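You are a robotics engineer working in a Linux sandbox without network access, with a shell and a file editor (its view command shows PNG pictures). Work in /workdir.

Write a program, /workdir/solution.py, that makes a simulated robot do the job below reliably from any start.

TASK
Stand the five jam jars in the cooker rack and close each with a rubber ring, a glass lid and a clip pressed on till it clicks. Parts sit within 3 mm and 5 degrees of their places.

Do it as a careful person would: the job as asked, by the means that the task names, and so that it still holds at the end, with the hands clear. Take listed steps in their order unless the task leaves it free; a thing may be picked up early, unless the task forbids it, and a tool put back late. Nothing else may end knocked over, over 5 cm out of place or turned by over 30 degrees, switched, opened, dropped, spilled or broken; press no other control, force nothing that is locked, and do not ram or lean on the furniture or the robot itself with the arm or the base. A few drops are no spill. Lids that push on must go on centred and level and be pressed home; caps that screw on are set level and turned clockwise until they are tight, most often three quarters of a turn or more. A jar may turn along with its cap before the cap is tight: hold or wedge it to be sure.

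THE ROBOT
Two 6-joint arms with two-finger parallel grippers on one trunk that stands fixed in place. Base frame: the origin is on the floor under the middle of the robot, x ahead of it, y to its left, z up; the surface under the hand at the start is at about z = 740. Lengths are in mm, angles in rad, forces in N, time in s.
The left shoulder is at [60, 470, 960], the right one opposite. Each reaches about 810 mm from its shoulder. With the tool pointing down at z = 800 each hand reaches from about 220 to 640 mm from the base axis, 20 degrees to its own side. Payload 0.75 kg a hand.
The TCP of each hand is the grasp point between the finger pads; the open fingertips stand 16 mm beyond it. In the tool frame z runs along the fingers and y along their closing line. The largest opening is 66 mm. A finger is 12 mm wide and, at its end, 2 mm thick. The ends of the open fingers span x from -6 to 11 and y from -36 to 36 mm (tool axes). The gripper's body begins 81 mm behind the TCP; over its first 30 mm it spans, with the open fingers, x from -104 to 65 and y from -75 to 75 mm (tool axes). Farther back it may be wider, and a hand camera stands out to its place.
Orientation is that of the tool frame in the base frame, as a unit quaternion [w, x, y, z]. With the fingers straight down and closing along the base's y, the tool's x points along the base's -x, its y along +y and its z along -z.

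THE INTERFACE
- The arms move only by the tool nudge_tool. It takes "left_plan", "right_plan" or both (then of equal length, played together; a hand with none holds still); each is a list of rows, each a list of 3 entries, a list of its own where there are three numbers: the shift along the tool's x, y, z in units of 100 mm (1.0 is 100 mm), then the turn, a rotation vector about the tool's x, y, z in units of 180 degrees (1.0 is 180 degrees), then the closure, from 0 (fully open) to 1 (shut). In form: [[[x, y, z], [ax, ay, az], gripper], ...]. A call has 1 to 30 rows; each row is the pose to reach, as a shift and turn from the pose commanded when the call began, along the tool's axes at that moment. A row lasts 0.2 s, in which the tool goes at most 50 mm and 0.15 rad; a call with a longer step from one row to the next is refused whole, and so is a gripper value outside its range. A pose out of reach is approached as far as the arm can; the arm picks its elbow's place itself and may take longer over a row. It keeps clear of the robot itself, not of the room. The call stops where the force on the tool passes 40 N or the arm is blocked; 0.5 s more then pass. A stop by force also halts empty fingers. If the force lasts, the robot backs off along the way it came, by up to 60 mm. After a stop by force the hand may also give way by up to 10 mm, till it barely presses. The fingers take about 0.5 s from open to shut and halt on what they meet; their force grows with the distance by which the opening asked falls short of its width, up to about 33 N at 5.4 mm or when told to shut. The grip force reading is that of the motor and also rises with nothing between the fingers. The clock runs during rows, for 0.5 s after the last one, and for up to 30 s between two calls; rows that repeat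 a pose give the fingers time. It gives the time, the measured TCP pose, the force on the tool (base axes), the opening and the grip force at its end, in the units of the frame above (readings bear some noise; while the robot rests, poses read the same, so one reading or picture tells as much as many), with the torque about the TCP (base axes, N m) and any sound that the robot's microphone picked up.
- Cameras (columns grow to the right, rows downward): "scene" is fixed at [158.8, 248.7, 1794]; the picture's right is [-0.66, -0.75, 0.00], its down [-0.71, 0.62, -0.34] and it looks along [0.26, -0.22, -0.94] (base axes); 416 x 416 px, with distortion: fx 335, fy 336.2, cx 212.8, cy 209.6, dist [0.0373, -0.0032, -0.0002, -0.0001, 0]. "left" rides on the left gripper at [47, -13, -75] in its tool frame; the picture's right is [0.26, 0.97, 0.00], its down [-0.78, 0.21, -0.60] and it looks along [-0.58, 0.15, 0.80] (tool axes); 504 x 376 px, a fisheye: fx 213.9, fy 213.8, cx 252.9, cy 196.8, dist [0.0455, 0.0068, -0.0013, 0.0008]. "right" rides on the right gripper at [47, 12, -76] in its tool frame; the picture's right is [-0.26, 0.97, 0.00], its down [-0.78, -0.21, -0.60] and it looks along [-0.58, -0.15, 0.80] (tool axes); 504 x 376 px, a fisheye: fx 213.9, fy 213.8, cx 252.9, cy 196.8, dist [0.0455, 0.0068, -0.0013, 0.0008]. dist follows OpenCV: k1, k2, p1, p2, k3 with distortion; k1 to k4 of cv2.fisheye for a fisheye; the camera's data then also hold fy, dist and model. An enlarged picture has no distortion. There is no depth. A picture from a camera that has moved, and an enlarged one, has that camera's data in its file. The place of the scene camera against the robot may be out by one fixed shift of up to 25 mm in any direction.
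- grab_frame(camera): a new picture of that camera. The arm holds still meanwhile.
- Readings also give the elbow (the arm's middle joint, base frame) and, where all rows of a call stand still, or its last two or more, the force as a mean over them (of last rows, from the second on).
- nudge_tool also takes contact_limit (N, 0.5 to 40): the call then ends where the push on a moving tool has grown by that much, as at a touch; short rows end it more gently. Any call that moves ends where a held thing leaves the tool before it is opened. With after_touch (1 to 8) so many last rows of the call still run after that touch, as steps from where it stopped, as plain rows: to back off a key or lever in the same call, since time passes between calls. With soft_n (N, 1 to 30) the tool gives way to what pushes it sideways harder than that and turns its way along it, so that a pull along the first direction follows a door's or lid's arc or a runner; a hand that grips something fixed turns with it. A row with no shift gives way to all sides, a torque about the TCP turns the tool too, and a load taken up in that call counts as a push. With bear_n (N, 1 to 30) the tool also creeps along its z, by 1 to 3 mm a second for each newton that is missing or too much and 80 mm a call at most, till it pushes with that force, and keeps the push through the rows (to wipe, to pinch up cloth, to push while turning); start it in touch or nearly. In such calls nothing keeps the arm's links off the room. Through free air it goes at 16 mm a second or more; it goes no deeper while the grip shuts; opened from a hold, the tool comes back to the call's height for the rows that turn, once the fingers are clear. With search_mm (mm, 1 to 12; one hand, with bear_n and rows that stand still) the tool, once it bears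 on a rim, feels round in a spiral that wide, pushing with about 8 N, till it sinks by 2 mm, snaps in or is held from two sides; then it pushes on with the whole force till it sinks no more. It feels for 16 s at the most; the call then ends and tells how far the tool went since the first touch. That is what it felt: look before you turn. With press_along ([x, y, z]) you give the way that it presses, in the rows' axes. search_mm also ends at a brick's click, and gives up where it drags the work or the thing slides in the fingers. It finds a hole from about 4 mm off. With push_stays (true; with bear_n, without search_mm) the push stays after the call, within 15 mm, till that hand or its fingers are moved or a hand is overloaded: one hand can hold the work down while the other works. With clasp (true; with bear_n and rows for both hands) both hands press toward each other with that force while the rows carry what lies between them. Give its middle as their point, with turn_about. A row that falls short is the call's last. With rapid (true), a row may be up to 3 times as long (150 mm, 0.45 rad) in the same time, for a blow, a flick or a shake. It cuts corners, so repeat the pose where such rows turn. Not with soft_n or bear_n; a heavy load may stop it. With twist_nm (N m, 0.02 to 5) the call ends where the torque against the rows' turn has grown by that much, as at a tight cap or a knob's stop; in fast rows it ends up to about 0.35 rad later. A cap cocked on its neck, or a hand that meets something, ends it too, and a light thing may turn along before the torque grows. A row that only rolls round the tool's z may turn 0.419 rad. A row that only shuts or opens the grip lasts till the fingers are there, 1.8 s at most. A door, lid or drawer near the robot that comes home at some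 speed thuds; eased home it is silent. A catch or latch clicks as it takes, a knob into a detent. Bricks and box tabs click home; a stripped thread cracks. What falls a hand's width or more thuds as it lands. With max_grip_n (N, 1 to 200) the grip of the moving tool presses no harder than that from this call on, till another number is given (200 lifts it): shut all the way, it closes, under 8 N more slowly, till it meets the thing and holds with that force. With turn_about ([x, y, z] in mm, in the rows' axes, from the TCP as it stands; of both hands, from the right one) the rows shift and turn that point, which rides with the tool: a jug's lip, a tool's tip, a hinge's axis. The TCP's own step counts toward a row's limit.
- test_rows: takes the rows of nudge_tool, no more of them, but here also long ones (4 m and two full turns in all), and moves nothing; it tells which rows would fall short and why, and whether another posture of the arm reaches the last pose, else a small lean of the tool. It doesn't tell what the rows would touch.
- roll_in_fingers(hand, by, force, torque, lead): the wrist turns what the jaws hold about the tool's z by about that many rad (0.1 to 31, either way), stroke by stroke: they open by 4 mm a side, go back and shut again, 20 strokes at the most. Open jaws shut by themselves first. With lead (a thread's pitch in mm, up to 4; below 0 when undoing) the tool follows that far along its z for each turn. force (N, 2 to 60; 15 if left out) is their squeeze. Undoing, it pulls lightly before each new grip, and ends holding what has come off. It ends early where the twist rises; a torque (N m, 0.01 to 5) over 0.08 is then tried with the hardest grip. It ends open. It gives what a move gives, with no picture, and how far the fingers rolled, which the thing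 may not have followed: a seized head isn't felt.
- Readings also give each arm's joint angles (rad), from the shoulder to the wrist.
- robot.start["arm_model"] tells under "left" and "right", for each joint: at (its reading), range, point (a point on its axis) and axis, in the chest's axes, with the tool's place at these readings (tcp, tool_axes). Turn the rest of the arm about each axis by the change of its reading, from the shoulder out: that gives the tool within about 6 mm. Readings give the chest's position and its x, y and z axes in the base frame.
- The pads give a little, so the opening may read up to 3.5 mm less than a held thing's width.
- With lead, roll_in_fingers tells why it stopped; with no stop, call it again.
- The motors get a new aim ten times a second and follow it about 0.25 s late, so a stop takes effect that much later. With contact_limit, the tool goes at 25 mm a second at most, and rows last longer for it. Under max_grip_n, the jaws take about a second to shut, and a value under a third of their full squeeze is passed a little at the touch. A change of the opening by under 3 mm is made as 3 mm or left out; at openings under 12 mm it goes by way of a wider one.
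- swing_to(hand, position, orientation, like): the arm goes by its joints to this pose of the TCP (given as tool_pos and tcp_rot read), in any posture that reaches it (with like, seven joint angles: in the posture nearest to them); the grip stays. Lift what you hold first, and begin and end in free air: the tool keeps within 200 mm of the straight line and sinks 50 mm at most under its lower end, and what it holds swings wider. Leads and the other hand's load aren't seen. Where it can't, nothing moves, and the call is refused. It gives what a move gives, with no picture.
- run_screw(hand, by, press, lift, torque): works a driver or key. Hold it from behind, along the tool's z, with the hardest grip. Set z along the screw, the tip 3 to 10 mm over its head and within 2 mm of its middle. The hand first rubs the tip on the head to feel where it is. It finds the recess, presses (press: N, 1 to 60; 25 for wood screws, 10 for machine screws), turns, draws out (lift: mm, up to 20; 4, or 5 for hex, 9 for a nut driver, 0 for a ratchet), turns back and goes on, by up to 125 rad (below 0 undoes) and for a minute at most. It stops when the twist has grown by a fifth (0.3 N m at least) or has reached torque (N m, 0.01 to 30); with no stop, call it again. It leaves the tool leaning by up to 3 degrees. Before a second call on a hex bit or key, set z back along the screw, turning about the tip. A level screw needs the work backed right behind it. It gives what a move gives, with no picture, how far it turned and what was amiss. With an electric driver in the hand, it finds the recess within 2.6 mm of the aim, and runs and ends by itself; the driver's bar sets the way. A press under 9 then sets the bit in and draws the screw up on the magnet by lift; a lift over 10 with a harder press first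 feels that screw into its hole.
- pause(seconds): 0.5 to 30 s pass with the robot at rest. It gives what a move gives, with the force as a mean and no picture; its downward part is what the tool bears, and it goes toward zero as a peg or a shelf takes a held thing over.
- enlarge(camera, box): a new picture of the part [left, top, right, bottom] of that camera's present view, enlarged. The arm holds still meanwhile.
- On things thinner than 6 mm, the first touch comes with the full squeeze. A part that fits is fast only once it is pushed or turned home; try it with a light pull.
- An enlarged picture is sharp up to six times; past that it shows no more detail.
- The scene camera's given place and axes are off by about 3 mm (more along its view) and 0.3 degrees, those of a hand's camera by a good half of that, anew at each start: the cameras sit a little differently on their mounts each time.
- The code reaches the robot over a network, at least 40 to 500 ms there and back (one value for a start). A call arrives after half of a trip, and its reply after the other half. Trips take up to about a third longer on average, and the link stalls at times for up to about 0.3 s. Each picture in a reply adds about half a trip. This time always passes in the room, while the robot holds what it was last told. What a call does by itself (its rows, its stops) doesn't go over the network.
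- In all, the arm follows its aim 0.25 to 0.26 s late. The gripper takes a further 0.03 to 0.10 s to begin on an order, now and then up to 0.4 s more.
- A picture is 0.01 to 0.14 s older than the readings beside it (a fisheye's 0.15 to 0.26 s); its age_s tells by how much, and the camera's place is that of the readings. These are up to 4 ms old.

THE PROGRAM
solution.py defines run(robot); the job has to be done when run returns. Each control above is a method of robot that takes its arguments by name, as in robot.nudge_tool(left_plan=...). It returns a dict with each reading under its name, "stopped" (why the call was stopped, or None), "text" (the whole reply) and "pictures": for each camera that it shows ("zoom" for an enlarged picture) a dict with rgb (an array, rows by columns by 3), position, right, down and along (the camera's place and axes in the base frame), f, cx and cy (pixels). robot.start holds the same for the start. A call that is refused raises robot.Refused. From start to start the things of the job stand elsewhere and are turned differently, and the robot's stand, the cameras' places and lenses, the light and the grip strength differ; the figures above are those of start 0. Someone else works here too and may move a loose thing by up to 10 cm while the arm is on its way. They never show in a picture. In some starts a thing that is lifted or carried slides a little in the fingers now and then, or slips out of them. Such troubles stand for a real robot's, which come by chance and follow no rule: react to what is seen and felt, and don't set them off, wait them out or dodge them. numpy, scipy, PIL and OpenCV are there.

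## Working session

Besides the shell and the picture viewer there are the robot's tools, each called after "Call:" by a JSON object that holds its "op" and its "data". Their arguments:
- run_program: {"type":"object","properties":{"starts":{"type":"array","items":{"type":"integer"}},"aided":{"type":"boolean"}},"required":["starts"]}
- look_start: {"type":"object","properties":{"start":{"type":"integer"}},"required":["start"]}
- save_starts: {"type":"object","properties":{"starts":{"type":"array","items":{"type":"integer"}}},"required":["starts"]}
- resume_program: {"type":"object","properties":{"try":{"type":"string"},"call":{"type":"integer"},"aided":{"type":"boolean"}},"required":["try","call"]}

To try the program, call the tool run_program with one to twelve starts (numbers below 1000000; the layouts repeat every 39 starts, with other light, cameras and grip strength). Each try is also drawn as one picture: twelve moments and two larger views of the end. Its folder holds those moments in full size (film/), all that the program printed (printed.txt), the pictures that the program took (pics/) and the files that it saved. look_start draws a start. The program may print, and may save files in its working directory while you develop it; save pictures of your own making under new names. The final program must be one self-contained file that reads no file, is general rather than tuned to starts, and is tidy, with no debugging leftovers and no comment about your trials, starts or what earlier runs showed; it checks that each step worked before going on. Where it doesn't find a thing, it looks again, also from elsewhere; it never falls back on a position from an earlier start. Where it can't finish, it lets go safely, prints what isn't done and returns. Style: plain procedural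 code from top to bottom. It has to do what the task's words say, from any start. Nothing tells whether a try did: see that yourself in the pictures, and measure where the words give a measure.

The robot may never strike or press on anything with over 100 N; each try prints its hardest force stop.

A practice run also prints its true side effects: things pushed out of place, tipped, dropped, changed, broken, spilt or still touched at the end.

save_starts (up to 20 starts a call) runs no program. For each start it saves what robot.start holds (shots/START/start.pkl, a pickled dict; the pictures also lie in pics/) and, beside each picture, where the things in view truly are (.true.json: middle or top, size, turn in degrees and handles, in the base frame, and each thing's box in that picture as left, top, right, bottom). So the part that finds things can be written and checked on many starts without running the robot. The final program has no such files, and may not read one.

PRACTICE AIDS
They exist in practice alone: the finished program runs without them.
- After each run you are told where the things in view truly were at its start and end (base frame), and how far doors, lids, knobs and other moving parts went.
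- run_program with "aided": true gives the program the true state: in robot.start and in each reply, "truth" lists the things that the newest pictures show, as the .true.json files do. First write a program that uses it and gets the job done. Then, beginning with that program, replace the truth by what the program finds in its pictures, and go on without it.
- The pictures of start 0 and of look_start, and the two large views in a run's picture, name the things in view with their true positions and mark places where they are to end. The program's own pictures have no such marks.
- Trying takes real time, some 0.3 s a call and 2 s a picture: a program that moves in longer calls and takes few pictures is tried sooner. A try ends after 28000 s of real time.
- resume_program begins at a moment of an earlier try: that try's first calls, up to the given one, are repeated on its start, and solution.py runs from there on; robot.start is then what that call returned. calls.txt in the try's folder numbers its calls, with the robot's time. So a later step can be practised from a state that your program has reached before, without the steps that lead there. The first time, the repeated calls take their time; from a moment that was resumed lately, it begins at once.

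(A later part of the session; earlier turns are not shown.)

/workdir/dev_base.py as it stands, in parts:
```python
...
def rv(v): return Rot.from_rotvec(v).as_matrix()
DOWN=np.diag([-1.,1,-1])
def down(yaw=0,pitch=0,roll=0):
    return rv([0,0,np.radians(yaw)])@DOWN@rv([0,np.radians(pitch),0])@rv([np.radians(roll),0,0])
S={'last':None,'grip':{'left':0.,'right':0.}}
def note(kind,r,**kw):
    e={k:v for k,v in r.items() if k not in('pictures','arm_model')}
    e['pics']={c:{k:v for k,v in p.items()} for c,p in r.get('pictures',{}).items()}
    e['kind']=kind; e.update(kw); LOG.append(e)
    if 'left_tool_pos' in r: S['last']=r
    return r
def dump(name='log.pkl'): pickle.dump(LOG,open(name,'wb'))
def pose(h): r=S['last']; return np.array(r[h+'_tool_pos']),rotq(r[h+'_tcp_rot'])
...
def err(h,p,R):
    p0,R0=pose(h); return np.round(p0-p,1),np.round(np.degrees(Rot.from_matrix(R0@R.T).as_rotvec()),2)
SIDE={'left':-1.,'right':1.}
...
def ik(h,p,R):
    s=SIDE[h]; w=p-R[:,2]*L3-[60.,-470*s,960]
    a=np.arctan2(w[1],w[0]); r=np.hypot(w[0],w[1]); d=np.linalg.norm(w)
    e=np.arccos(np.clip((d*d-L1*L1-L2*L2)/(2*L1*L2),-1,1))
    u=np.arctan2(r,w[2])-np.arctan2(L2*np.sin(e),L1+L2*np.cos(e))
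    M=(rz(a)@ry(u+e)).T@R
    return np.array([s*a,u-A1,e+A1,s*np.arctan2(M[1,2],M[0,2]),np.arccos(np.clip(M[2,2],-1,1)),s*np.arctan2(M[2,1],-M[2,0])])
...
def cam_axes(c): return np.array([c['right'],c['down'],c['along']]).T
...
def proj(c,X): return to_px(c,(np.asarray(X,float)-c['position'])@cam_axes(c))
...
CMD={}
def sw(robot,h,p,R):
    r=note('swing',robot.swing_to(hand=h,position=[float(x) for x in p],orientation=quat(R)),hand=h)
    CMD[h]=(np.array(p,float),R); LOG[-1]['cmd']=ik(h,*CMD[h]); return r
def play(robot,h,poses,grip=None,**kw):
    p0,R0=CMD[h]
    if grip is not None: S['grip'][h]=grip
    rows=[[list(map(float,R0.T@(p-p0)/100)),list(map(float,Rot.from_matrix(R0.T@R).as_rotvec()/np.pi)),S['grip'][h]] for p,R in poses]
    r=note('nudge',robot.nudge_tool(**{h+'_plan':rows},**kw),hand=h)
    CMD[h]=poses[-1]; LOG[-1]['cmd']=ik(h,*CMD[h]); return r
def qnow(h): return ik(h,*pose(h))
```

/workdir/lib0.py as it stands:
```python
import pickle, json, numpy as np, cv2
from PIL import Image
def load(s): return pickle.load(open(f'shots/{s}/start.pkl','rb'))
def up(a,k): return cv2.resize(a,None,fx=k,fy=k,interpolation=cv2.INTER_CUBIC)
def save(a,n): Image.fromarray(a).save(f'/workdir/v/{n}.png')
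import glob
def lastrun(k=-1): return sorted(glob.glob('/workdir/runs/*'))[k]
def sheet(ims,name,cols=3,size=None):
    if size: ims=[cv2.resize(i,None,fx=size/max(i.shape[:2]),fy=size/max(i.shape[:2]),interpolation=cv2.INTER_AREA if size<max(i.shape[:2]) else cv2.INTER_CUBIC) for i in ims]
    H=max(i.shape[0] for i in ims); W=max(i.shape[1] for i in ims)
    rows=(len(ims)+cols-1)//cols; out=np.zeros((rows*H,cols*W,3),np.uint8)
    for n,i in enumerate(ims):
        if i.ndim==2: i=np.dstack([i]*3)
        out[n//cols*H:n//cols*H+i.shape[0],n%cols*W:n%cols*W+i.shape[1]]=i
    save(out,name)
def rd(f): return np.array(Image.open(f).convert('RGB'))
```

```bash
cd /workdir; d=$(ls -d runs/* | tail -1); cut -c1-200 $d/printed.txt
```

```text
posture [ 818.6  561.  1441.   -61.1  973.3  325.2] [-2.3  5.9 19.9  3.8  0.8  4.8]
1 [-2.   8.5 16.4  5.8  7.9  4.4] [  6.  -12.5 -12.4  -1.8  -3.9  -0.4] [-3.3, 3.8, 0.0]
2 [ 1.2  6.6 19.1  6.1  4.4  5.1] [  6.8 -14.6 -11.1   1.9   3.6   2.9] [1.3, 0.0, 0.6]
3 [ 8.2  5.5 21.5  7.1  9.5  9.5] [  3.8 -17.5  -9.5   4.9   2.5   2.5] [-0.6, 0.7, -0.5]
4 [ 9.2  6.6 21.1 14.1 14.6  9.4] [  6.8 -22.6  -5.1   1.9   1.4   6.6] [1.2, -0.5, -0.7]
5 [13.7  5.8 23.8 19.4 16.6 11.2] [  6.3 -25.8  -3.8   0.6   3.4   8.8] [2.1, -1.4, 0.0]
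6 [19.1  5.2 31.6 23.7 16.4 17. ] [  4.9 -29.2  -7.6   0.3   7.6   7. ] [4.6, -4.0, -0.9]
5 [18.4  5.  30.5 25.3 26.5 15.4] [  1.6 -25.  -10.5  -5.3  -6.5   4.6] [-1.0, 0.9, -1.3]
4 [18.8  4.9 30.2 18.  21.3 17. ] [ -2.8 -20.9 -14.2  -2.   -5.3  -1. ] [-1.9, 1.6, -1.0]
3 [19.   4.7 30.1 10.  11.7 19.5] [ -7.  -16.7 -18.1   2.    0.3  -7.5] [-1.6, 1.2, -0.7]
2 [14.4  6.  17.7 10.9 15.3 13.6] [ -6.4 -14.   -9.7  -2.9  -7.3  -5.6] [-3.7, 2.9, -0.1]
1 [12.2  5.9 15.2  8.6  7.3 12.7] [ -8.2  -9.9 -11.2  -4.6  -3.3  -8.7] [-2.0, 2.0, 0.4]
0 [ 7.2 11.5  8.7 -0.   6.2  5.7] [ -7.2 -11.5  -8.7   0.   -6.2  -5.7] [-2.9, 2.2, 1.2]
-1 [ 3.7 15.2  5.2 -3.   5.2  5.6] [ -7.7 -11.2  -9.2  -1.   -9.2  -9.6] [-3.6, 2.6, 0.5]
-2 [-1.1 14.7  4.8 -4.9 -9.3 -4.1] [ -6.9  -6.7 -12.8  -3.1   1.3  -3.9] [-1.5, -0.1, 1.1]
-3 [ -7.3  18.2   4.5  -3.9 -12.8 -10.6] [ -4.7  -6.2 -16.5  -8.1   0.8  -1.4] [-3.7, 3.8, 0.4]
-4 [ -9.9  23.6  -0.5 -12.9 -15.3 -14.8] [ -6.1  -7.6 -15.5  -3.1  -0.7  -1.2] [-4.1, 2.8, 0.7]
-5 [-16.6  30.3  -7.1 -13.6 -17.5 -15.3] [ -3.4 -10.3 -12.9  -6.4  -2.5  -4.7] [-3.8, 3.8, 0.7]
-6 [-19.1  33.9 -11.1 -23.2 -23.8 -19. ] [ -4.9  -9.9 -12.9  -0.8  -0.2  -5. ] [-3.6, 2.7, 0.6]
-5 [-20.6  34.1 -11.4 -18.2 -21.5 -23.2] [  0.6 -14.1  -8.6  -1.8   1.5   3.2] [-1.3, -0.3, 0.8]
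-4 [-20.   33.1  -5.  -18.2 -22.2 -19.9] [  4.  -17.1 -11.    2.2   6.2   3.9] [2.4, -2.2, 0.1]
-3 [-16.7  33.3  -5.6 -15.4 -13.8 -20.4] [  4.7 -21.3  -6.4   3.4   1.8   8.4] [2.9, -3.2, -0.4]
-2 [-14.8  33.5   0.6 -10.3 -11.3 -10.2] [  6.8 -25.5  -8.6   2.3   3.3   2.2] [4.1, -3.0, -1.6]
-1 [-12.1  32.    6.   -2.6  -7.5  -7.1] [  8.1 -28.  -10.   -1.4   3.5   3.1] [3.0, -2.4, -0.1]
0 [-6.6 32.6  8.5 -2.7 -6.1 -5.9] [  6.6 -32.6  -8.5   2.7   6.1   5.9] [3.9, -2.8, -1.8]
dither 0.025 12 [  0.4 -17.1  -8.6   1.7   1.   -4. ] (array([ -2.7,   3.6, -11.3]), array([1.1, 0.9, 0.2])) [1.7, -1.2, -0.5]
dither 0.025 12 [  0.2 -20.6  -8.5  -0.    3.5   2.4] (array([ -2.8,   3.2, -13.1]), array([ 1.1,  1. , -0.1])) [1.2, -0.9, -0.2]
dither 0.025 12 [ -0.5 -23.5  -9.2   2.1  -4.8  -2.6] (array([ -4.3,   4.7, -15. ]), array([1.6, 1.4, 0.1])) [-0.1, -0.3, -0.7]
dither 0.025 12 [  0.  -13.8 -15.1   2.6   4.8   3.3] (array([ -3.4,   4.3, -11.5]), array([ 1.1,  0.8, -0.3])) [-1.5, 1.9, 0.6]
dither 0.025 24 [ -0.6 -19.4  -8.4  -1.2  -2.8  -1.2] (array([ -4. ,   3.6, -12.6]), array([1.2, 1.2, 0.1])) [-0.6, 0.2, -1.4]
dither 0.025 24 [ -0.3 -17.3  -8.3   0.6   4.3   2.2] (array([ -2.6,   2.6, -11.3]), array([ 0.9,  0.8, -0.2])) [1.3, -2.5, 0.5]
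dither 0.025 24 [  1.7 -20.9  -5.1  -3.9  -1.6   3.7] (array([ -2.8,   3.2, -12.3]), array([ 1. ,  1.2, -0. ])) [3.1, -3.0, 0.2]
dither 0.025 24 [  0.7 -16.8  -6.5  -2.5   2.9   1.6] (array([ -2.3,   2.5, -10.4]), array([0.8, 0.9, 0. ])) [1.6, -1.0, 0.0]
dither 0.015 12 [  0.4 -15.8  -7.3  -0.2   0.6  -0.8] (array([ -2.6,   3.1, -10.3]), array([0.9, 0.9, 0.1])) [1.0, -1.1, 0.0]
dither 0.015 12 [  1.3 -21.6  -8.   -5.3  -1.1   2.4] (array([ -3.7,   3.6, -13.6]), array([1.1, 1.4, 0.1])) [-0.3, 1.3, -0.2]
dither 0.015 12 [ -2.1 -26.3 -13.8  -0.6   1.1  -2. ] (array([ -5.8,   4.4, -17.5]), array([1.6, 1.6, 0. ])) [-0.5, 1.3, -1.2]
dither 0.015 12 [  1.7 -16.5 -11.7   1.6   3.4  -0.3] (array([ -2.6,   4.4, -11.8]), array([1.1, 0.9, 0.1])) [0.4, -2.2, 0.7]
posture [ 772.1  802.5 1194.8   26.8  359.1  -34.5] [ 4.8  8.5 23.  -5.   1.4 11.1]
1 [ 5.5 10.2 19.9 -5.6  2.1 11.5] [ -1.5 -14.2 -15.9   9.6   1.9  -7.5] [-1.1, 0.9, 1.2]
2 [ 4.3 10.7 19.3 16.4  5.6 -1.5] [  3.7 -18.7 -11.3  -8.4   2.4   9.5] [-0.7, -0.1, -0.4]
3 [ 4.8 10.1 19.6  9.2 20.3  7.4] [  7.2 -22.1  -7.6   2.8  -8.3   4.6] [-0.5, 1.2, 0.9]
4 [ 8.7 10.  21.1 14.  20.  14.2] [  7.3 -26.   -5.1   2.   -4.    1.8] [3.6, -3.1, -1.0]
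5 [15.   9.2 29.6  6.  16.2 27.5] [  5.  -29.2  -9.6  14.    3.8  -7.5] [3.3, -3.1, -0.1]
6 [15.8 10.2 27.7 20.4 26.1 27.5] [  8.2 -34.2  -3.7   3.6  -2.1  -3.5] [2.3, -1.7, -1.1]
5 [16.7 10.2 28.  34.1 26.2 12.9] [  3.3 -30.2  -8.  -14.1  -6.2   7.1] [0.1, -0.7, -1.4]
4 [17.2 10.2 27.2 25.6 25.9  8.5] [ -1.2 -26.2 -11.2  -9.6  -9.9   7.5] [-0.6, 0.2, -0.4]
3 [16.6 10.  27.4 10.7 13.6 12.9] [ -4.6 -22.  -15.4   1.3  -1.6  -0.9] [-1.0, 0.4, 0.3]
2 [10.9  9.6 25.8 28.4 14.9 -9.5] [ -2.9 -17.6 -17.8 -20.4  -6.9  17.5] [-3.4, 2.7, 0.5]
1 [ 9.5  9.9 13.5  9.3 13.1  0.6] [ -5.5 -13.9  -9.5  -5.3  -9.1   3.4] [-4.7, 3.5, 0.2]
0 [ 4.3 11.9 13.9 11.8  7.4 -7.5] [ -4.3 -11.9 -13.9 -11.8  -7.4   7.5] [-4.6, 4.3, 1.1]
-1 [  4.2  16.2  11.4 -24.1   1.2  13.3] [ -8.2 -12.2 -15.4  20.1  -5.2 -17.3] [-4.0, 3.7, 2.2]
-2 [-1.8 20.6  0.8 -7.5  1.7 -4.7] [ -6.2 -12.6  -8.8  -0.5  -9.7  -3.3] [-3.1, 0.9, 1.3]
-3 [ -8.3  24.5   1.3   6.6  -4.7 -25.4] [ -3.7 -12.5 -13.3 -18.6  -7.3  13.4] [-4.8, 4.1, 1.8]
-4 [-10.3  25.6   0.1  -8.1 -11.5 -26.2] [ -5.7  -9.6 -16.1  -7.9  -4.5  10.2] [-2.7, 2.2, 1.2]
-5 [-14.3  31.   -5.1 -21.8 -17.5 -20.1] [ -5.7 -11.  -14.9   1.8  -2.5   0.1] [-3.8, 4.0, 1.3]
-6 [-16.7  34.7 -10.2 -29.  -21.2 -20.4] [ -7.3 -10.7 -13.8   5.   -2.8  -3.6] [-3.1, 2.8, 1.8]
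-5 [-16.4  35.4  -9.6 -23.4 -19.7 -16.9] [ -3.6 -15.4 -10.4   3.4  -0.3  -3.1] [-4.8, 3.3, 0.7]
-4 [-15.7  34.7  -8.3  -5.3 -19.2 -26. ] [ -0.3 -18.7  -7.7 -10.7   3.2  10. ] [1.4, -2.8, 0.0]
-3 [-16.3  35.5  -9.9  -3.   -7.1 -25.8] [  4.3 -23.5  -2.1  -9.   -4.9  13.8] [-0.1, 0.4, -0.6]
-2 [-15.6  35.2  -8.2   3.3  -3.5 -27.3] [  7.6 -27.2   0.2 -11.3  -4.5  19.3] [2.9, -3.3, -1.4]
-1 [-11.6  34.8  -6.1   3.8   2.2 -19.9] [  7.6 -30.8   2.1  -7.8  -6.2  15.9] [4.1, -1.9, -0.8]
0 [-4.7 34.  -2.9 -8.4  3.5 -0.5] [  4.7 -34.    2.9   8.4  -3.5   0.5] [5.3, -3.1, -1.5]
dither 0.025 12 [  0.9 -31.7  -4.    3.8   0.3   4.5] (array([ -2.7,   3.8, -22.8]), array([ 1.7,  1.2, -0.2])) [3.0, -2.8, 0.0]
dither 0.025 12 [  0.1 -23.6 -10.9  -8.5   3.7   6.3] (array([ -4. ,   3.2, -19.7]), array([ 1.1,  1.4, -0. ])) [1.0, -2.0, -0.5]
dither 0.025 12 [  1.9 -29.3 -11.1 -13.7   0.6  15.2] (array([ -4.2,   4.4, -24.1]), array([ 1.5,  1.7, -0.2])) [2.5, -2.2, -1.9]
dither 0.025 12 [ -3.4 -19.1 -17.    8.6   0.  -11.1] (array([ -6.1,   3.6, -19.7]), array([1.4, 1.5, 0.1])) [-3.1, 3.0, -0.7]
dither 0.025 24 [  0.4 -24.6  -6.4   0.7  -3.8   4.2] (array([ -3.3,   3.7, -19.7]), array([ 1.5,  1.3, -0.2])) [3.3, -2.0, -1.5]
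dither 0.025 24 [ -2.8 -23.  -10.9  -0.6  -5.    0.5] (array([ -5.8,   2.9, -20.6]), array([ 1.5,  1.6, -0.2])) [-0.2, 1.1, 0.0]
dither 0.025 24 [  0.2 -22.2 -13.3   3.9   0.5  -3.2] (array([ -4.1,   4.5, -20.3]), array([1.4, 1.4, 0.1])) [2.1, -1.2, 0.3]
dither 0.025 24 [  1.5 -19.8  -9.3  -2.4   2.    2.4] (array([ -2.6,   3.8, -16.8]), array([1.1, 1.1, 0.1])) [2.5, -2.0, 0.0]
dither 0.015 12 [ -2.8 -18.3  -6.7 -13.8  -2.7  11.6] (array([ -5.1,   1. , -15.3]), array([ 0.9,  1.3, -0.3])) [-1.9, 2.4, 1.2]
dither 0.015 12 [  0.6 -24.8  -2.    9.  -13.4  -9.4] (array([ -3.1,   4.3, -19.3]), array([1.6, 1.6, 0.2])) [-0.6, 1.2, 0.3]
dither 0.015 12 [ -0.3 -31.8 -11.2  -1.9  -3.3   4. ] (array([ -5.4,   4.8, -26.2]), array([ 1.9,  1.9, -0.1])) [1.0, -1.1, -1.6]
dither 0.015 12 [  0.2 -16.2 -14.2   4.7  -0.4  -7. ] (array([ -3.8,   4.4, -16.7]), array([1.2, 1.3, 0.2])) [-2.5, 1.6, 0.4]
posture [ 418.2  -12.6 2231.    -0.   923.2  418.2] [ 7.2 18.6  3.1 -5.4 -6.6 -3.5]
1 [ 6.  15.1  5.9  1.   5.   5.4] [ -2.  -19.1  -1.9   3.   -1.   -1.4] [2.2, -0.7, -1.8]
2 [ 7.3 14.5  7.6 -0.1  6.6 13.3] [  0.7 -22.5   0.4   8.1   1.4  -5.3] [3.7, -1.2, -0.2]
3 [ 6.1  6.3 14.6 12.1 10.  10.8] [  5.9 -18.3  -2.6  -0.1   2.    1.2] [2.7, -1.3, -1.6]
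4 [11.6 -3.1 25.  13.3 10.7 11.6] [  4.4 -12.9  -9.    2.7   5.3   4.4] [4.1, -2.4, -1.9]
5 [17.6 -5.1 24.8 14.2 23.6 17.1] [  2.4 -14.9  -4.8   5.8  -3.6   2.9] [3.9, -0.9, -1.7]
6 [ 18.8 -11.4  34.2  18.9  18.7  23.3] [  5.2 -12.6 -10.2   5.1   5.3   0.7] [3.6, -0.9, -0.9]
5 [ 19.3 -12.   34.1  19.   19.4  23.8] [  0.7  -8.  -14.1   1.    0.6  -3.8] [0.6, 1.0, -1.3]
4 [ 17.  -11.9  30.4  16.7  19.4  22.9] [ -1.   -4.1 -14.4  -0.7  -3.4  -6.9] [-2.4, 0.8, 1.0]
3 [17.7 -8.2 26.9 10.1 12.8 17.6] [ -5.7  -3.8 -14.9   1.9  -0.8  -5.6] [-2.7, 0.8, 0.2]
2 [11.6 -3.9 20.3  8.9 13.3 12.2] [ -3.6  -4.1 -12.3  -0.9  -5.3  -4.2] [-3.9, 0.4, -0.6]
1 [ 8.1 -3.3 19.   3.6  5.  10. ] [ -4.1  -0.7 -15.    0.4  -1.   -6. ] [-2.5, 0.5, 0.7]
0 [ 3.1  0.7 15.7  3.4  4.3  5. ] [ -3.1  -0.7 -15.7  -3.4  -4.3  -5. ] [-3.0, 1.4, 0.8]
-1 [-1.9  6.4 13.2 -1.9 -8.  -6.8] [ -2.1  -2.4 -17.2  -2.1   4.    2.8] [-1.5, 0.4, -0.4]
-2 [-0.9 12.   8.3 -4.1 -7.9 -2.4] [ -7.1  -4.  -16.3  -3.9  -0.1  -5.6] [-2.4, 0.9, 1.0]
-3 [ -9.6  14.4   6.5  -6.  -16.7 -11.9] [ -2.4  -2.4 -18.5  -6.    4.7  -0.1] [-3.1, 1.2, 0.7]
-4 [-13.1  19.5  -2.   -9.3 -14.3 -13.4] [ -2.9  -3.5 -14.   -6.7  -1.7  -2.6] [-3.1, 0.5, -0.8]
-5 [-14.5  24.9  -5.3 -21.7 -18.8 -15.1] [ -5.5  -4.9 -14.7   1.7  -1.2  -4.9] [-3.1, 0.9, -0.2]
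-6 [-19.4  28.5 -12.  -23.7 -19.5 -18.8] [ -4.6  -4.5 -12.   -0.3  -4.5  -5.2] [-3.1, 0.7, -0.6]
-5 [-20.   28.9 -12.6 -23.7 -19.3 -19.4] [-0.  -8.9 -7.4  3.7 -0.7 -0.6] [0.2, 0.0, -0.1]
-4 [-19.5  27.9 -11.3 -21.7 -15.9 -18.1] [  3.5 -11.9  -4.7   5.7  -0.1   2.1] [1.1, -0.1, 0.1]
-3 [-16.7  28.8 -12.5 -18.7 -10.1 -19.2] [  4.7 -16.8   0.5   6.7  -1.9   7.2] [2.9, 0.6, -0.2]
-2 [-14.5  26.5  -4.5  -5.4 -11.5 -15.2] [  6.5 -18.5  -3.5  -2.6   3.5   7.2] [3.1, -1.6, -0.7]
-1 [-8.7 25.8 -3.6 -5.6 -7.2 -7.3] [  4.7 -21.8  -0.4   1.6   3.2   3.3] [3.7, -0.4, -1.5]
0 [-6.  20.1  1.6  0.9 -0.2 -4.6] [  6.  -20.1  -1.6  -0.9   0.2   4.6] [2.9, -2.1, -1.0]
dither 0.025 12 [ -3.7 -11.2 -12.1  -1.6  -0.2  -2.9] (array([-5.7,  1.1, -6.1]), array([0.5, 1.3, 0. ])) [-1.6, 0.5, -0.9]
dither 0.025 12 [ -0.3  -2.9 -14.7   2.1   3.1  -1.8] (array([-4.7,  2.4, -4.3]), array([0.4, 0.7, 0. ])) [-2.8, 0.2, 0.0]
dither 0.025 12 [  3.  -17.1  -8.    0.9   2.6  -2.1] (array([-3.2,  2.5, -7. ]), array([0.5, 1.2, 0.3])) [1.7, -0.2, -2.1]
dither 0.025 12 [  2.  -11.1  -8.4   1.5  -0.7  -0.3] (array([-3.6,  2.5, -5.2]), array([0.5, 1. , 0.1])) [-0.4, 0.3, -0.5]
dither 0.025 24 [ -0.5 -11.2  -4.2   0.6  -0.   -2.4] (array([-2.3,  1. , -4.3]), array([0.4, 0.8, 0.1])) [0.6, -0.6, 0.0]
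dither 0.025 24 [ -0.8 -13.  -11.    0.2  -2.1   1.3] (array([-5.3,  2.1, -6.4]), array([ 0.6,  1.4, -0.1])) [-1.6, 0.5, -1.7]
dither 0.025 24 [  0.5 -10.   -9.7   3.3  -3.8   1. ] (array([-4.6,  2.8, -5.2]), array([ 0.7,  1.2, -0.1])) [-2.1, 0.6, -1.1]
dither 0.025 24 [  1.5 -10.2  -9.   -0.4   2.9   2.2] (array([-3.3,  1.9, -5.1]), array([ 0.4,  0.9, -0. ])) [-0.5, 1.1, 0.7]
dither 0.015 12 [  2.6 -16.1  -1.1  -1.3  -1.2   2. ] (array([-1.6,  1.4, -5. ]), array([0.4, 1. , 0.1])) [1.1, 0.0, 0.5]
dither 0.015 12 [  0.4 -14.8  -6.9   2.    0.7   1.5] (array([-3.3,  1.9, -6. ]), array([ 0.6,  1.1, -0.1])) [1.4, 0.1, -0.8]
dither 0.015 12 [ -3.9 -15.4  -3.5   0.8  -3.3  -3.2] (array([-3.4,  0.4, -5.3]), array([ 0.6,  1.1, -0.1])) [1.8, -0.3, -1.0]
dither 0.015 12 [-0.5 -8.3 -8.8 -0.6  2.7 -3.7] (array([-3.4,  1.3, -4.5]), array([0.3, 0.8, 0.2])) [-0.1, 0.0, 1.2]
```

```bash
cd /workdir; cat >> dev_base.py <<'E'
def line(a,b,n):
    w=Rot.from_matrix(b[1]@a[1].T).as_rotvec()
    return [(a[0]+(b[0]-a[0])*(i+1)/n, rv(w*(i+1)/n)@a[1]) for i in range(n)]
E
cat dev_base.py > solution.py; cat >> solution.py <<'E'
def run(robot):
    np.set_printoptions(precision=1,suppress=True,linewidth=200)
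    note('start',robot.start)
    sw(robot,'right',[250,-520,1000],down())
    h='left'
    P,R=np.array([480.,50,900]),down(-40,-25)
    sw(robot,h,P,R); q0=ik(h,*CMD[h])
    def show(t): print(t,err(h,P,R),(qnow(h)-q0)*1000,S['last']['left_force'],S['last']['time'])
    show('swing')
    for i in range(5): play(robot,h,[(P,R)]); show('zero')
    for i in range(3): note('pause',robot.pause(seconds=2)); show('pause')
    for i in range(6): play(robot,h,[(P+[0,0,0.05*(i+1)],R)]); show('tiny')
    for n,hold in ((2,0),(10,0),(10,4),(25,0)):
        for i in range(5):
            A=(P+[0,0,25],R)
            play(robot,h,line(CMD[h],A,2))
            play(robot,h,line(A,(P,R),n)+[(P,R)]*hold); show(f'down {n} {hold}')
    for n,hold in ((2,0),(10,0)):
        for i in range(5):
            A=(P+[0,0,-25],R)
            play(robot,h,line(CMD[h],A,2))
            play(robot,h,line(A,(P,R),n)+[(P,R)]*hold); show(f'up {n} {hold}')
    for i in range(4):
        sw(robot,h,P+[0,0,50],R); sw(robot,h,P,R); show('swing')
    dump()
E
```

```text
(no output)
```

Call:
{"op": "run_program", "data": {"starts": [2]}}

```text
start 2: the program ran to its end; ended at 142 s after 84 calls; force stops 0; side effects: none; picture: runs/007_start2/film.png
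truly, at the start (base frame, mm): cooker rack middle [516.0, 38.0, 761.0], turned -94.0 degrees; jam jar middle [330.0, 211.0, 773.0], turned 106.0 degrees; rubber ring middle [571.0, -211.0, 761.0], turned -71.0 degrees; glass lid middle [305.0, 40.0, 745.0], turned 139.0 degrees; jam jar middle [462.0, 489.0, 773.0], turned -172.0 degrees; rubber ring middle [571.0, -293.0, 761.0], turned -126.0 degrees; glass lid middle [388.0, -186.0, 745.0], turned 83.0 degrees; jam jar middle [560.0, 451.0, 773.0], turned 30.0 degrees; rubber ring middle [569.0, -382.0, 761.0], turned -86.0 degrees; glass lid middle [310.0, -388.0, 745.0], turned 131.0 degrees; jam jar middle [420.0, 290.0, 773.0], turned 50.0 degrees; rubber ring middle [493.0, -254.0, 761.0], turned -51.0 degrees; glass lid middle [301.0, -131.0, 745.0], turned 46.0 degrees; jam jar middle [571.0, 280.0, 773.0], turned -44.0 degrees; rubber ring middle [491.0, -337.0, 761.0], turned -106.0 degrees; glass lid middle [322.0, -292.0, 745.0], turned 149.0 degrees
truly, at the end (base frame, mm): cooker rack middle [516.0, 38.0, 761.0], turned -94.0 degrees; jam jar middle [330.0, 211.0, 773.0], turned 106.0 degrees; rubber ring middle [571.0, -211.0, 761.0], turned -71.0 degrees; glass lid middle [305.0, 40.0, 745.0], turned 139.0 degrees; jam jar middle [462.0, 489.0, 773.0], turned -172.0 degrees; rubber ring middle [571.0, -293.0, 761.0], turned -126.0 degrees; glass lid middle [388.0, -186.0, 745.0], turned 83.0 degrees; jam jar middle [560.0, 451.0, 773.0], turned 30.0 degrees; rubber ring middle [569.0, -382.0, 761.0], turned -86.0 degrees; glass lid middle [310.0, -388.0, 745.0], turned 131.0 degrees; jam jar middle [420.0, 290.0, 773.0], turned 50.0 degrees; rubber ring middle [493.0, -254.0, 761.0], turned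 -51.0 degrees; glass lid middle [301.0, -131.0, 745.0], turned 46.0 degrees; jam jar middle [571.0, 280.0, 773.0], turned -44.0 degrees; rubber ring middle [491.0, -337.0, 761.0], turned -106.0 degrees; glass lid middle [322.0, -292.0, 745.0], turned 149.0 degrees
own 10 4 (array([-1.4,  1.4, -8.8]), array([ 0.6,  0.9, -0.1])) [-1.7 13.4  1.2  7.2  4.2 -6.2] [1.2, 0.2, 1.0] 67.3
down 10 4 (array([-2. ,  2. , -9.7]), array([ 0.7,  1. , -0.2])) [-2.2 12.5  5.5  9.1  2.7 -9.4] [1.1, -0.8, 1.7] 71.8
down 25 0 (array([-1.9,  1.6, -8.4]), array([ 0.6,  0.9, -0.1])) [-1.3 11.2  3.8  7.   3.9 -5.6] [1.2, -0.6, 1.7] 78.5
down 25 0 (array([-2.,  2., -9.]), array([ 0.8,  1. , -0.2])) [-1.5 12.2  3.4  6.5  6.  -7.5] [0.8, -1.4, 2.8] 85.1
down 25 0 (array([-1.3,  1.4, -6.9]), array([ 0.6,  0.8, -0.1])) [-1.5 10.5  0.3  6.1  6.3 -5.5] [-0.6, 0.6, 0.7] 91.8
down 25 0 (array([-1.5,  1.4, -6.8]), array([ 0.6,  0.8, -0.2])) [-1.4 10.   0.9  6.6  6.3 -7.6] [0.7, 0.2, 1.4] 98.5
down 25 0 (array([-1.6,  1.8, -7.1]), array([ 0.6,  0.8, -0.2])) [-1.8  9.   3.6  6.7  4.5 -8. ] [0.6, -0.4, 1.4] 105.2
up 2 0 (array([ -4.6,   5.4, -28.7]), array([ 2.2,  2.2, -0.1])) [-1.5 39.6 14.5  3.   0.3 -4.6] [1.2, 0.1, -2.1] 107.3
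up 2 0 (array([ -5.1,   6.1, -28.8]), array([ 2.1,  2.3, -0.1])) [-2.5 36.3 21.1  5.6 -3.9 -6.8] [0.0, -0.8, -2.7] 109.4
up 2 0 (array([ -5.1,   6. , -29.7]), array([ 2.2,  2.3, -0.1])) [-2.  39.1 18.4  4.2 -1.4 -5.6] [0.8, -0.3, -2.5] 111.5
up 2 0 (array([ -4.4,   5.2, -28.7]), array([ 2. ,  2.2, -0. ])) [-1.8 39.1 16.2  3.7 -3.5 -3.2] [0.0, -0.6, -1.4] 113.5
up 2 0 (array([ -4.9,   6.1, -30.4]), array([ 2.2,  2.2, -0.1])) [-2.1 39.3 21.1  2.9 -6.  -4.8] [0.2, -1.1, -2.3] 115.6
up 10 0 (array([ -4.6,   5.6, -28.6]), array([ 2.1,  2.3, -0. ])) [-2.4 38.4 16.5  5.2 -1.5 -4.6] [0.6, -0.5, -2.3] 119.3
up 10 0 (array([ -4.2,   5. , -27. ]), array([ 2. ,  2.2, -0. ])) [-1.8 37.9 12.3  3.9  1.5 -3.5] [0.1, -0.9, -2.4] 122.9
up 10 0 (array([ -4.9,   5.6, -28.6]), array([ 2. ,  2.2, -0. ])) [-1.6 36.7 20.1  3.5 -5.1 -2.9] [1.2, -0.7, -2.6] 126.6
up 10 0 (array([ -5.1,   6. , -28.9]), array([2.2, 2.4, 0. ])) [-1.8 38.3 17.1  3.6  1.1 -2.6] [-0.4, -0.8, -2.2] 130.3
up 10 0 (array([ -4.5,   5.5, -29.3]), array([2.2, 2.4, 0. ])) [-2.  41.5 12.6  3.8  2.3 -2.9] [0.0, 0.2, -2.5] 133.9
swing (array([-1.8,  2.2, -6.1]), array([ 0.6,  0.9, -0.1])) [-2.2  7.3  2.7  7.7  8.8 -7.1] [0.2, -0.2, 1.7] 135.9
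swing (array([-1.6,  2. , -6. ]), array([ 0.6,  0.8, -0.2])) [-2.1  7.3  2.9  7.   7.  -8.5] [0.3, -0.3, 1.1] 137.9
swing (array([-1.7,  2. , -6.4]), array([ 0.6,  0.9, -0.2])) [-2.3  8.4  1.7  8.3  8.8 -9.4] [-0.5, -0.4, 2.4] 139.8
swing (array([-1.5,  1.8, -6.2]), array([ 0.6,  0.9, -0.1])) [-2.1  9.2 -0.3  7.7  9.9 -7.1] [0.1, 0.0, 1.0] 141.8
```

```bash
cd /workdir; d=$(ls -d runs/* | tail -1); sed 's/array//g' $d/printed.txt | cut -c1-200
```

```text
swing (([ -5.3,   4.6, -12. ]), ([1.5, 1.5, 0.4])) [ 1.8  9.7 14.1 -2.5 13.7 10.1] [-4.3, 3.4, 0.1] 3.7
zero (([ -4.2,   2.4, -11.6]), ([ 1.1,  1.2, -0. ])) [ 2.  11.9 11.6  1.3  3.9  1.4] [-2.1, 2.0, 1.8] 4.5
zero (([ -4.2,   2.4, -11.6]), ([1. , 1.2, 0.1])) [ 2.1 11.8 11.7  0.7  3.7  3.8] [-1.9, 2.1, -0.1] 5.4
zero (([ -4.1,   2.4, -11.7]), ([1. , 1.2, 0.1])) [ 2.  12.2 11.4  0.8  3.6  3.7] [-2.0, 1.4, 0.4] 6.2
zero (([ -4.1,   2.4, -11.7]), ([1. , 1.2, 0.1])) [ 2.  12.2 11.4  0.8  3.6  3.7] [-1.5, 1.0, 1.2] 7.0
zero (([ -4. ,   2.4, -11.7]), ([1. , 1.2, 0.1])) [ 1.9 12.4 11.   0.9  3.8  3.5] [-1.5, 1.5, 1.0] 7.9
pause (([ -3.9,   2.4, -11.9]), ([1. , 1.2, 0.1])) [ 1.7 12.9 10.8  0.9  3.5  3.3] [-1.2, 0.9, 1.4] 10.5
pause (([ -3.8,   2.4, -12. ]), ([1. , 1.2, 0.1])) [ 1.6 13.3 10.5  1.   3.4  3.1] [-1.6, 0.8, 0.5] 13.1
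pause (([ -3.7,   2.4, -12.1]), ([1. , 1.2, 0.1])) [ 1.4 13.6 10.2  1.1  3.4  3. ] [-1.5, 0.7, 0.6] 15.8
tiny (([ -3.8,   2.5, -12.1]), ([1. , 1.2, 0.1])) [ 1.4 13.1 11.1  1.1  3.   3. ] [-2.0, 1.0, 0.3] 16.6
tiny (([ -3.7,   2.5, -12.1]), ([1. , 1.2, 0.1])) [ 1.3 13.4 10.7  1.1  3.2  2.8] [-0.8, 1.1, 0.2] 17.4
tiny (([ -3.7,   2.5, -12.2]), ([1. , 1.2, 0.1])) [ 1.3 13.5 10.8  1.1  2.9  2.8] [-2.4, 0.3, 1.0] 18.3
tiny (([ -3.7,   2.5, -12.2]), ([1. , 1.2, 0.1])) [ 1.3 13.5 10.8  1.1  2.9  2.8] [-1.1, 2.0, 0.5] 19.1
tiny (([ -3.6,   2.5, -12.3]), ([1. , 1.2, 0.1])) [ 1.2 13.9 10.5  1.2  2.8  2.6] [-1.8, 1.1, 0.5] 19.9
tiny (([ -3.6,   2.5, -12.3]), ([1. , 1.2, 0.1])) [ 1.2 13.9 10.5  1.2  2.8  2.6] [-0.2, 0.3, 0.3] 20.8
down 2 0 (([-2.7,  1.4, -9.2]), ([ 0.8,  1. , -0. ])) [ 0.5 12.4  3.7  4.7  5.9 -2. ] [0.6, -0.9, 0.9] 22.8
down 2 0 (([-2.4,  1.3, -8.2]), ([ 0.7,  0.9, -0.1])) [ 0.5 11.   3.2  3.7  5.6 -2.2] [1.8, -0.9, 1.2] 24.9
down 2 0 (([-2.8,  1.5, -8.4]), ([ 0.8,  1.1, -0.2])) [-0.  11.7  1.5  7.  10.1 -6.4] [-0.1, -1.1, 2.2] 27.0
down 2 0 (([-2.1,  0.9, -6.9]), ([ 0.6,  0.8, -0.2])) [ 0.1  9.9  1.4  5.7  6.  -5.6] [0.7, -0.7, 2.0] 29.1
down 2 0 (([-1.5,  0.6, -5.5]), ([ 0.6,  0.8, -0.2])) [-0.3 10.5 -4.7  6.2 11.4 -6.5] [0.5, -1.1, 0.7] 31.1
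down 10 0 (([-2.7,  1.3, -9.2]), ([ 0.7,  1. , -0.2])) [-0.2 11.9  4.7  8.1  4.1 -7. ] [-0.2, 0.9, 1.5] 34.8
down 10 0 (([-2.1,  1.3, -8.3]), ([ 0.8,  1. , -0.2])) [-0.4 12.9 -0.4  6.   9.1 -6.3] [0.9, -0.9, 1.1] 38.5
down 10 0 (([-1.6,  1. , -6.9]), ([ 0.6,  0.9, -0.2])) [-1.  11.8 -2.6  7.6  9.7 -7.9] [0.1, -1.0, 1.4] 42.1
down 10 0 (([-2. ,  1.5, -8.4]), ([ 0.6,  0.9, -0.2])) [-1.2 11.3  3.6  7.5  4.  -7.6] [0.8, 0.2, 1.8] 45.8
down 10 0 (([-1.5,  1. , -7.4]), ([ 0.6,  0.8, -0.2])) [-0.9 11.7 -0.1  6.2  5.6 -6.8] [0.2, 0.1, 1.7] 49.5
down 10 4 (([-1.8,  1.7, -8.4]), ([ 0.6,  0.9, -0.2])) [-1.7 11.3  3.6  7.8  4.  -8.3] [1.5, -1.4, 0.1] 53.9
down 10 4 (([-1.8,  1.6, -8.9]), ([ 0.8,  1. , -0.2])) [-1.2 13.6  0.5  6.4  7.5 -7.3] [-1.8, 3.2, 1.7] 58.4
down 10 4 (([-1.9,  1.8, -8.6]), ([ 0.8,  1. , -0.2])) [-1.4 12.5  1.5  6.5  7.6 -7.4] [0.8, -0.9, 1.6] 62.9
down 10 4 (([-1.4,  1.4, -8.8]), ([ 0.6,  0.9, -0.1])) [-1.7 13.4  1.2  7.2  4.2 -6.2] [1.2, 0.2, 1.0] 67.3
down 10 4 (([-2. ,  2. , -9.7]), ([ 0.7,  1. , -0.2])) [-2.2 12.5  5.5  9.1  2.7 -9.4] [1.1, -0.8, 1.7] 71.8
down 25 0 (([-1.9,  1.6, -8.4]), ([ 0.6,  0.9, -0.1])) [-1.3 11.2  3.8  7.   3.9 -5.6] [1.2, -0.6, 1.7] 78.5
down 25 0 (([-2.,  2., -9.]), ([ 0.8,  1. , -0.2])) [-1.5 12.2  3.4  6.5  6.  -7.5] [0.8, -1.4, 2.8] 85.1
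down 25 0 (([-1.3,  1.4, -6.9]), ([ 0.6,  0.8, -0.1])) [-1.5 10.5  0.3  6.1  6.3 -5.5] [-0.6, 0.6, 0.7] 91.8
down 25 0 (([-1.5,  1.4, -6.8]), ([ 0.6,  0.8, -0.2])) [-1.4 10.   0.9  6.6  6.3 -7.6] [0.7, 0.2, 1.4] 98.5
down 25 0 (([-1.6,  1.8, -7.1]), ([ 0.6,  0.8, -0.2])) [-1.8  9.   3.6  6.7  4.5 -8. ] [0.6, -0.4, 1.4] 105.2
up 2 0 (([ -4.6,   5.4, -28.7]), ([ 2.2,  2.2, -0.1])) [-1.5 39.6 14.5  3.   0.3 -4.6] [1.2, 0.1, -2.1] 107.3
up 2 0 (([ -5.1,   6.1, -28.8]), ([ 2.1,  2.3, -0.1])) [-2.5 36.3 21.1  5.6 -3.9 -6.8] [0.0, -0.8, -2.7] 109.4
up 2 0 (([ -5.1,   6. , -29.7]), ([ 2.2,  2.3, -0.1])) [-2.  39.1 18.4  4.2 -1.4 -5.6] [0.8, -0.3, -2.5] 111.5
up 2 0 (([ -4.4,   5.2, -28.7]), ([ 2. ,  2.2, -0. ])) [-1.8 39.1 16.2  3.7 -3.5 -3.2] [0.0, -0.6, -1.4] 113.5
up 2 0 (([ -4.9,   6.1, -30.4]), ([ 2.2,  2.2, -0.1])) [-2.1 39.3 21.1  2.9 -6.  -4.8] [0.2, -1.1, -2.3] 115.6
up 10 0 (([ -4.6,   5.6, -28.6]), ([ 2.1,  2.3, -0. ])) [-2.4 38.4 16.5  5.2 -1.5 -4.6] [0.6, -0.5, -2.3] 119.3
up 10 0 (([ -4.2,   5. , -27. ]), ([ 2. ,  2.2, -0. ])) [-1.8 37.9 12.3  3.9  1.5 -3.5] [0.1, -0.9, -2.4] 122.9
up 10 0 (([ -4.9,   5.6, -28.6]), ([ 2. ,  2.2, -0. ])) [-1.6 36.7 20.1  3.5 -5.1 -2.9] [1.2, -0.7, -2.6] 126.6
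up 10 0 (([ -5.1,   6. , -28.9]), ([2.2, 2.4, 0. ])) [-1.8 38.3 17.1  3.6  1.1 -2.6] [-0.4, -0.8, -2.2] 130.3
up 10 0 (([ -4.5,   5.5, -29.3]), ([2.2, 2.4, 0. ])) [-2.  41.5 12.6  3.8  2.3 -2.9] [0.0, 0.2, -2.5] 133.9
swing (([-1.8,  2.2, -6.1]), ([ 0.6,  0.9, -0.1])) [-2.2  7.3  2.7  7.7  8.8 -7.1] [0.2, -0.2, 1.7] 135.9
swing (([-1.6,  2. , -6. ]), ([ 0.6,  0.8, -0.2])) [-2.1  7.3  2.9  7.   7.  -8.5] [0.3, -0.3, 1.1] 137.9
swing (([-1.7,  2. , -6.4]), ([ 0.6,  0.9, -0.2])) [-2.3  8.4  1.7  8.3  8.8 -9.4] [-0.5, -0.4, 2.4] 139.8
swing (([-1.5,  1.8, -6.2]), ([ 0.6,  0.9, -0.1])) [-2.1  9.2 -0.3  7.7  9.9 -7.1] [0.1, 0.0, 1.0] 141.8
```

```bash
cd /workdir; cat >> dev_base.py <<'E'
MOUNT={}
def init(robot):
    note('start',robot.start)
    for h in SIDE:
        c=robot.start['pictures'].get(h)
        if c is None: continue
        p,R=pose(h); MOUNT[h]=dict(c,t=R.T@(c['position']-p),M=R.T@cam_axes(c))
def cam_at(h,p,R):
    m=MOUNT[h]; A=R@m['M']; return dict(m,position=p+R@m['t'],right=A[:,0],down=A[:,1],along=A[:,2])
def circle(c,r,n=24):
    a=np.arange(n)*2*np.pi/n; return np.array(c,float)+r*np.stack([np.cos(a),np.sin(a),0*a],1)
def zoom_on(robot,h,X,margin=12):
    u=proj(cam_at(h,*pose(h)),X)
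    lo=np.maximum(u.min(0)-margin,[30,0]); hi=np.minimum(u.max(0)+margin,[474,375])
    r=note('zoom',robot.enlarge(camera=h,box=[int(lo[0]),int(lo[1]),int(hi[0]),int(hi[1])]),hand=h)
    return r['pictures']['zoom']
QLO=np.array([-3.05,-1.81,0.25,-3.05,0.15,-3.05]); QHI=np.array([3.05,1.22,3.1,3.05,2.19,3.05])
def reach(h,p,R):
    q=ik(h,p,R); return np.all(q>QLO) and np.all(q<QHI)
E
cat dev_base.py > solution.py; cat >> solution.py <<'E'
def run(robot):
    init(robot)
    C=np.array([t['centre'] for t in robot.start['truth'] if t['name']=='cooker rack'][0]); C[2]=746
    rng=np.random.default_rng(1)
    sw(robot,'right',[250,-520,1000],down())
    for h in ('left','right'):
        s=SIDE[h]; n=0
        while n<30:
            P=np.array([rng.uniform(250,560),-s*rng.uniform(-100,400),rng.uniform(870,1050)])
            R=rv([0,0,rng.uniform(-3,3)])@DOWN@rv([0,-rng.uniform(-0.5,1.0),0])@rv([0,0,rng.uniform(-1,1)*(n%2)])
            if not reach(h,P,R): continue
            q=ik(h,P,R)
            if abs(q[3])>1.3 or abs(q[5])>2.4: continue
            c=cam_at(h,P,R); d=C-c['position']; dist=np.linalg.norm(d); d=cam_axes(c).T@d/dist
            if not(abs(d[0])<0.25 and -0.6<d[1]<-0.2 and d[2]>0 and dist<420 and c['position'][2]>900): continue
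            try: sw(robot,h,P,R)
            except robot.Refused as e: print(e); continue
            note('pause',robot.pause(seconds=0.7))
            zoom_on(robot,h,circle(C,115),18); n+=1
        sw(robot,h,[250,-520*s,1000],down())
    note('grab',robot.grab_frame(camera='scene'))
    dump()
E
```

```text
(no output)
```

Call:
{"op": "run_program", "data": {"starts": [6,3], "aided": true}}

```text
start 6: the program ran to its end; ended at 243 s after 184 calls; force stops 0; side effects: none; picture: runs/008_start6/film.png
truly, at the start (base frame, mm): cooker rack middle [467.0, 19.0, 761.0], turned -89.0 degrees; jam jar middle [480.0, 485.0, 773.0], turned -49.0 degrees; rubber ring middle [605.0, -162.0, 761.0], turned -68.0 degrees; glass lid middle [317.0, -168.0, 745.0], turned -137.0 degrees; jam jar middle [751.0, 328.0, 773.0], turned 145.0 degrees; rubber ring middle [609.0, -244.0, 761.0], turned -123.0 degrees; glass lid middle [430.0, -230.0, 745.0], turned -112.0 degrees; jam jar middle [555.0, 235.0, 773.0], turned 65.0 degrees; rubber ring middle [612.0, -333.0, 761.0], turned -83.0 degrees; glass lid middle [390.0, -327.0, 745.0], turned -131.0 degrees; jam jar middle [322.0, 236.0, 773.0], turned 9.0 degrees; rubber ring middle [528.0, -210.0, 761.0], turned -48.0 degrees; glass lid middle [310.0, -1.0, 745.0], turned 179.0 degrees; jam jar middle [444.0, 232.0, 773.0], turned 167.0 degrees; rubber ring middle [531.0, -292.0, 761.0], turned -103.0 degrees; glass lid middle [288.0, -338.0, 745.0], turned -141.0 degrees
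truly, at the end (base frame, mm): cooker rack middle [467.0, 19.0, 761.0], turned -89.0 degrees; jam jar middle [480.0, 485.0, 773.0], turned -49.0 degrees; rubber ring middle [605.0, -162.0, 761.0], turned -68.0 degrees; glass lid middle [317.0, -168.0, 745.0], turned -137.0 degrees; jam jar middle [751.0, 328.0, 773.0], turned 145.0 degrees; rubber ring middle [609.0, -244.0, 761.0], turned -123.0 degrees; glass lid middle [430.0, -230.0, 745.0], turned -112.0 degrees; jam jar middle [555.0, 235.0, 773.0], turned 65.0 degrees; rubber ring middle [612.0, -333.0, 761.0], turned -83.0 degrees; glass lid middle [390.0, -327.0, 745.0], turned -131.0 degrees; jam jar middle [322.0, 236.0, 773.0], turned 9.0 degrees; rubber ring middle [528.0, -210.0, 761.0], turned -48.0 degrees; glass lid middle [310.0, -1.0, 745.0], turned 179.0 degrees; jam jar middle [444.0, 232.0, 773.0], turned 167.0 degrees; rubber ring middle [531.0, -292.0, 761.0], turned -103.0 degrees; glass lid middle [288.0, -338.0, 745.0], turned -141.0 degrees

start 3: the program ran to its end; ended at 219 s after 184 calls; force stops 0; side effects: none; picture: runs/008_start3/film.png
truly, at the start (base frame, mm): cooker rack middle [556.0, 98.0, 761.0], turned -106.0 degrees; jam jar middle [786.0, 409.0, 773.0], turned -129.0 degrees; rubber ring middle [643.0, -162.0, 761.0], turned -70.0 degrees; glass lid middle [463.0, -112.0, 745.0], turned -94.0 degrees; jam jar middle [626.0, 313.0, 773.0], turned -119.0 degrees; rubber ring middle [644.0, -244.0, 761.0], turned -125.0 degrees; glass lid middle [445.0, -210.0, 745.0], turned -86.0 degrees; jam jar middle [518.0, 352.0, 773.0], turned -72.0 degrees; rubber ring middle [644.0, -333.0, 761.0], turned -85.0 degrees; glass lid middle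 [381.0, -349.0, 745.0], turned -156.0 degrees; jam jar middle [655.0, 420.0, 773.0], turned 164.0 degrees; rubber ring middle [565.0, -207.0, 761.0], turned -50.0 degrees; glass lid middle [361.0, 1.0, 745.0], turned -152.0 degrees; jam jar middle [325.0, 260.0, 773.0], turned 141.0 degrees; rubber ring middle [565.0, -289.0, 761.0], turned -105.0 degrees; glass lid middle [364.0, -161.0, 745.0], turned 100.0 degrees
truly, at the end (base frame, mm): cooker rack middle [556.0, 98.0, 761.0], turned -106.0 degrees; jam jar middle [786.0, 409.0, 773.0], turned -129.0 degrees; rubber ring middle [643.0, -162.0, 761.0], turned -70.0 degrees; glass lid middle [463.0, -112.0, 745.0], turned -94.0 degrees; jam jar middle [626.0, 313.0, 773.0], turned -119.0 degrees; rubber ring middle [644.0, -244.0, 761.0], turned -125.0 degrees; glass lid middle [445.0, -210.0, 745.0], turned -86.0 degrees; jam jar middle [518.0, 352.0, 773.0], turned -72.0 degrees; rubber ring middle [644.0, -333.0, 761.0], turned -85.0 degrees; glass lid middle [381.0, -349.0, 745.0], turned -156.0 degrees; jam jar middle [655.0, 420.0, 773.0], turned 164.0 degrees; rubber ring middle [565.0, -207.0, 761.0], turned -50.0 degrees; glass lid middle [361.0, 1.0, 745.0], turned -152.0 degrees; jam jar middle [325.0, 260.0, 773.0], turned 141.0 degrees; rubber ring middle [565.0, -289.0, 761.0], turned -105.0 degrees; glass lid middle [364.0, -161.0, 745.0], turned 100.0 degrees
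```

```bash
cd /workdir; python3 -c "
from lib0 import *
d=lastrun(-2); fs=sorted(glob.glob(d+'/pics/*zoom.png')); print(len(fs))
sheet([rd(f) for f in fs[::3]],'a',5,300)"
```

```text
60
```

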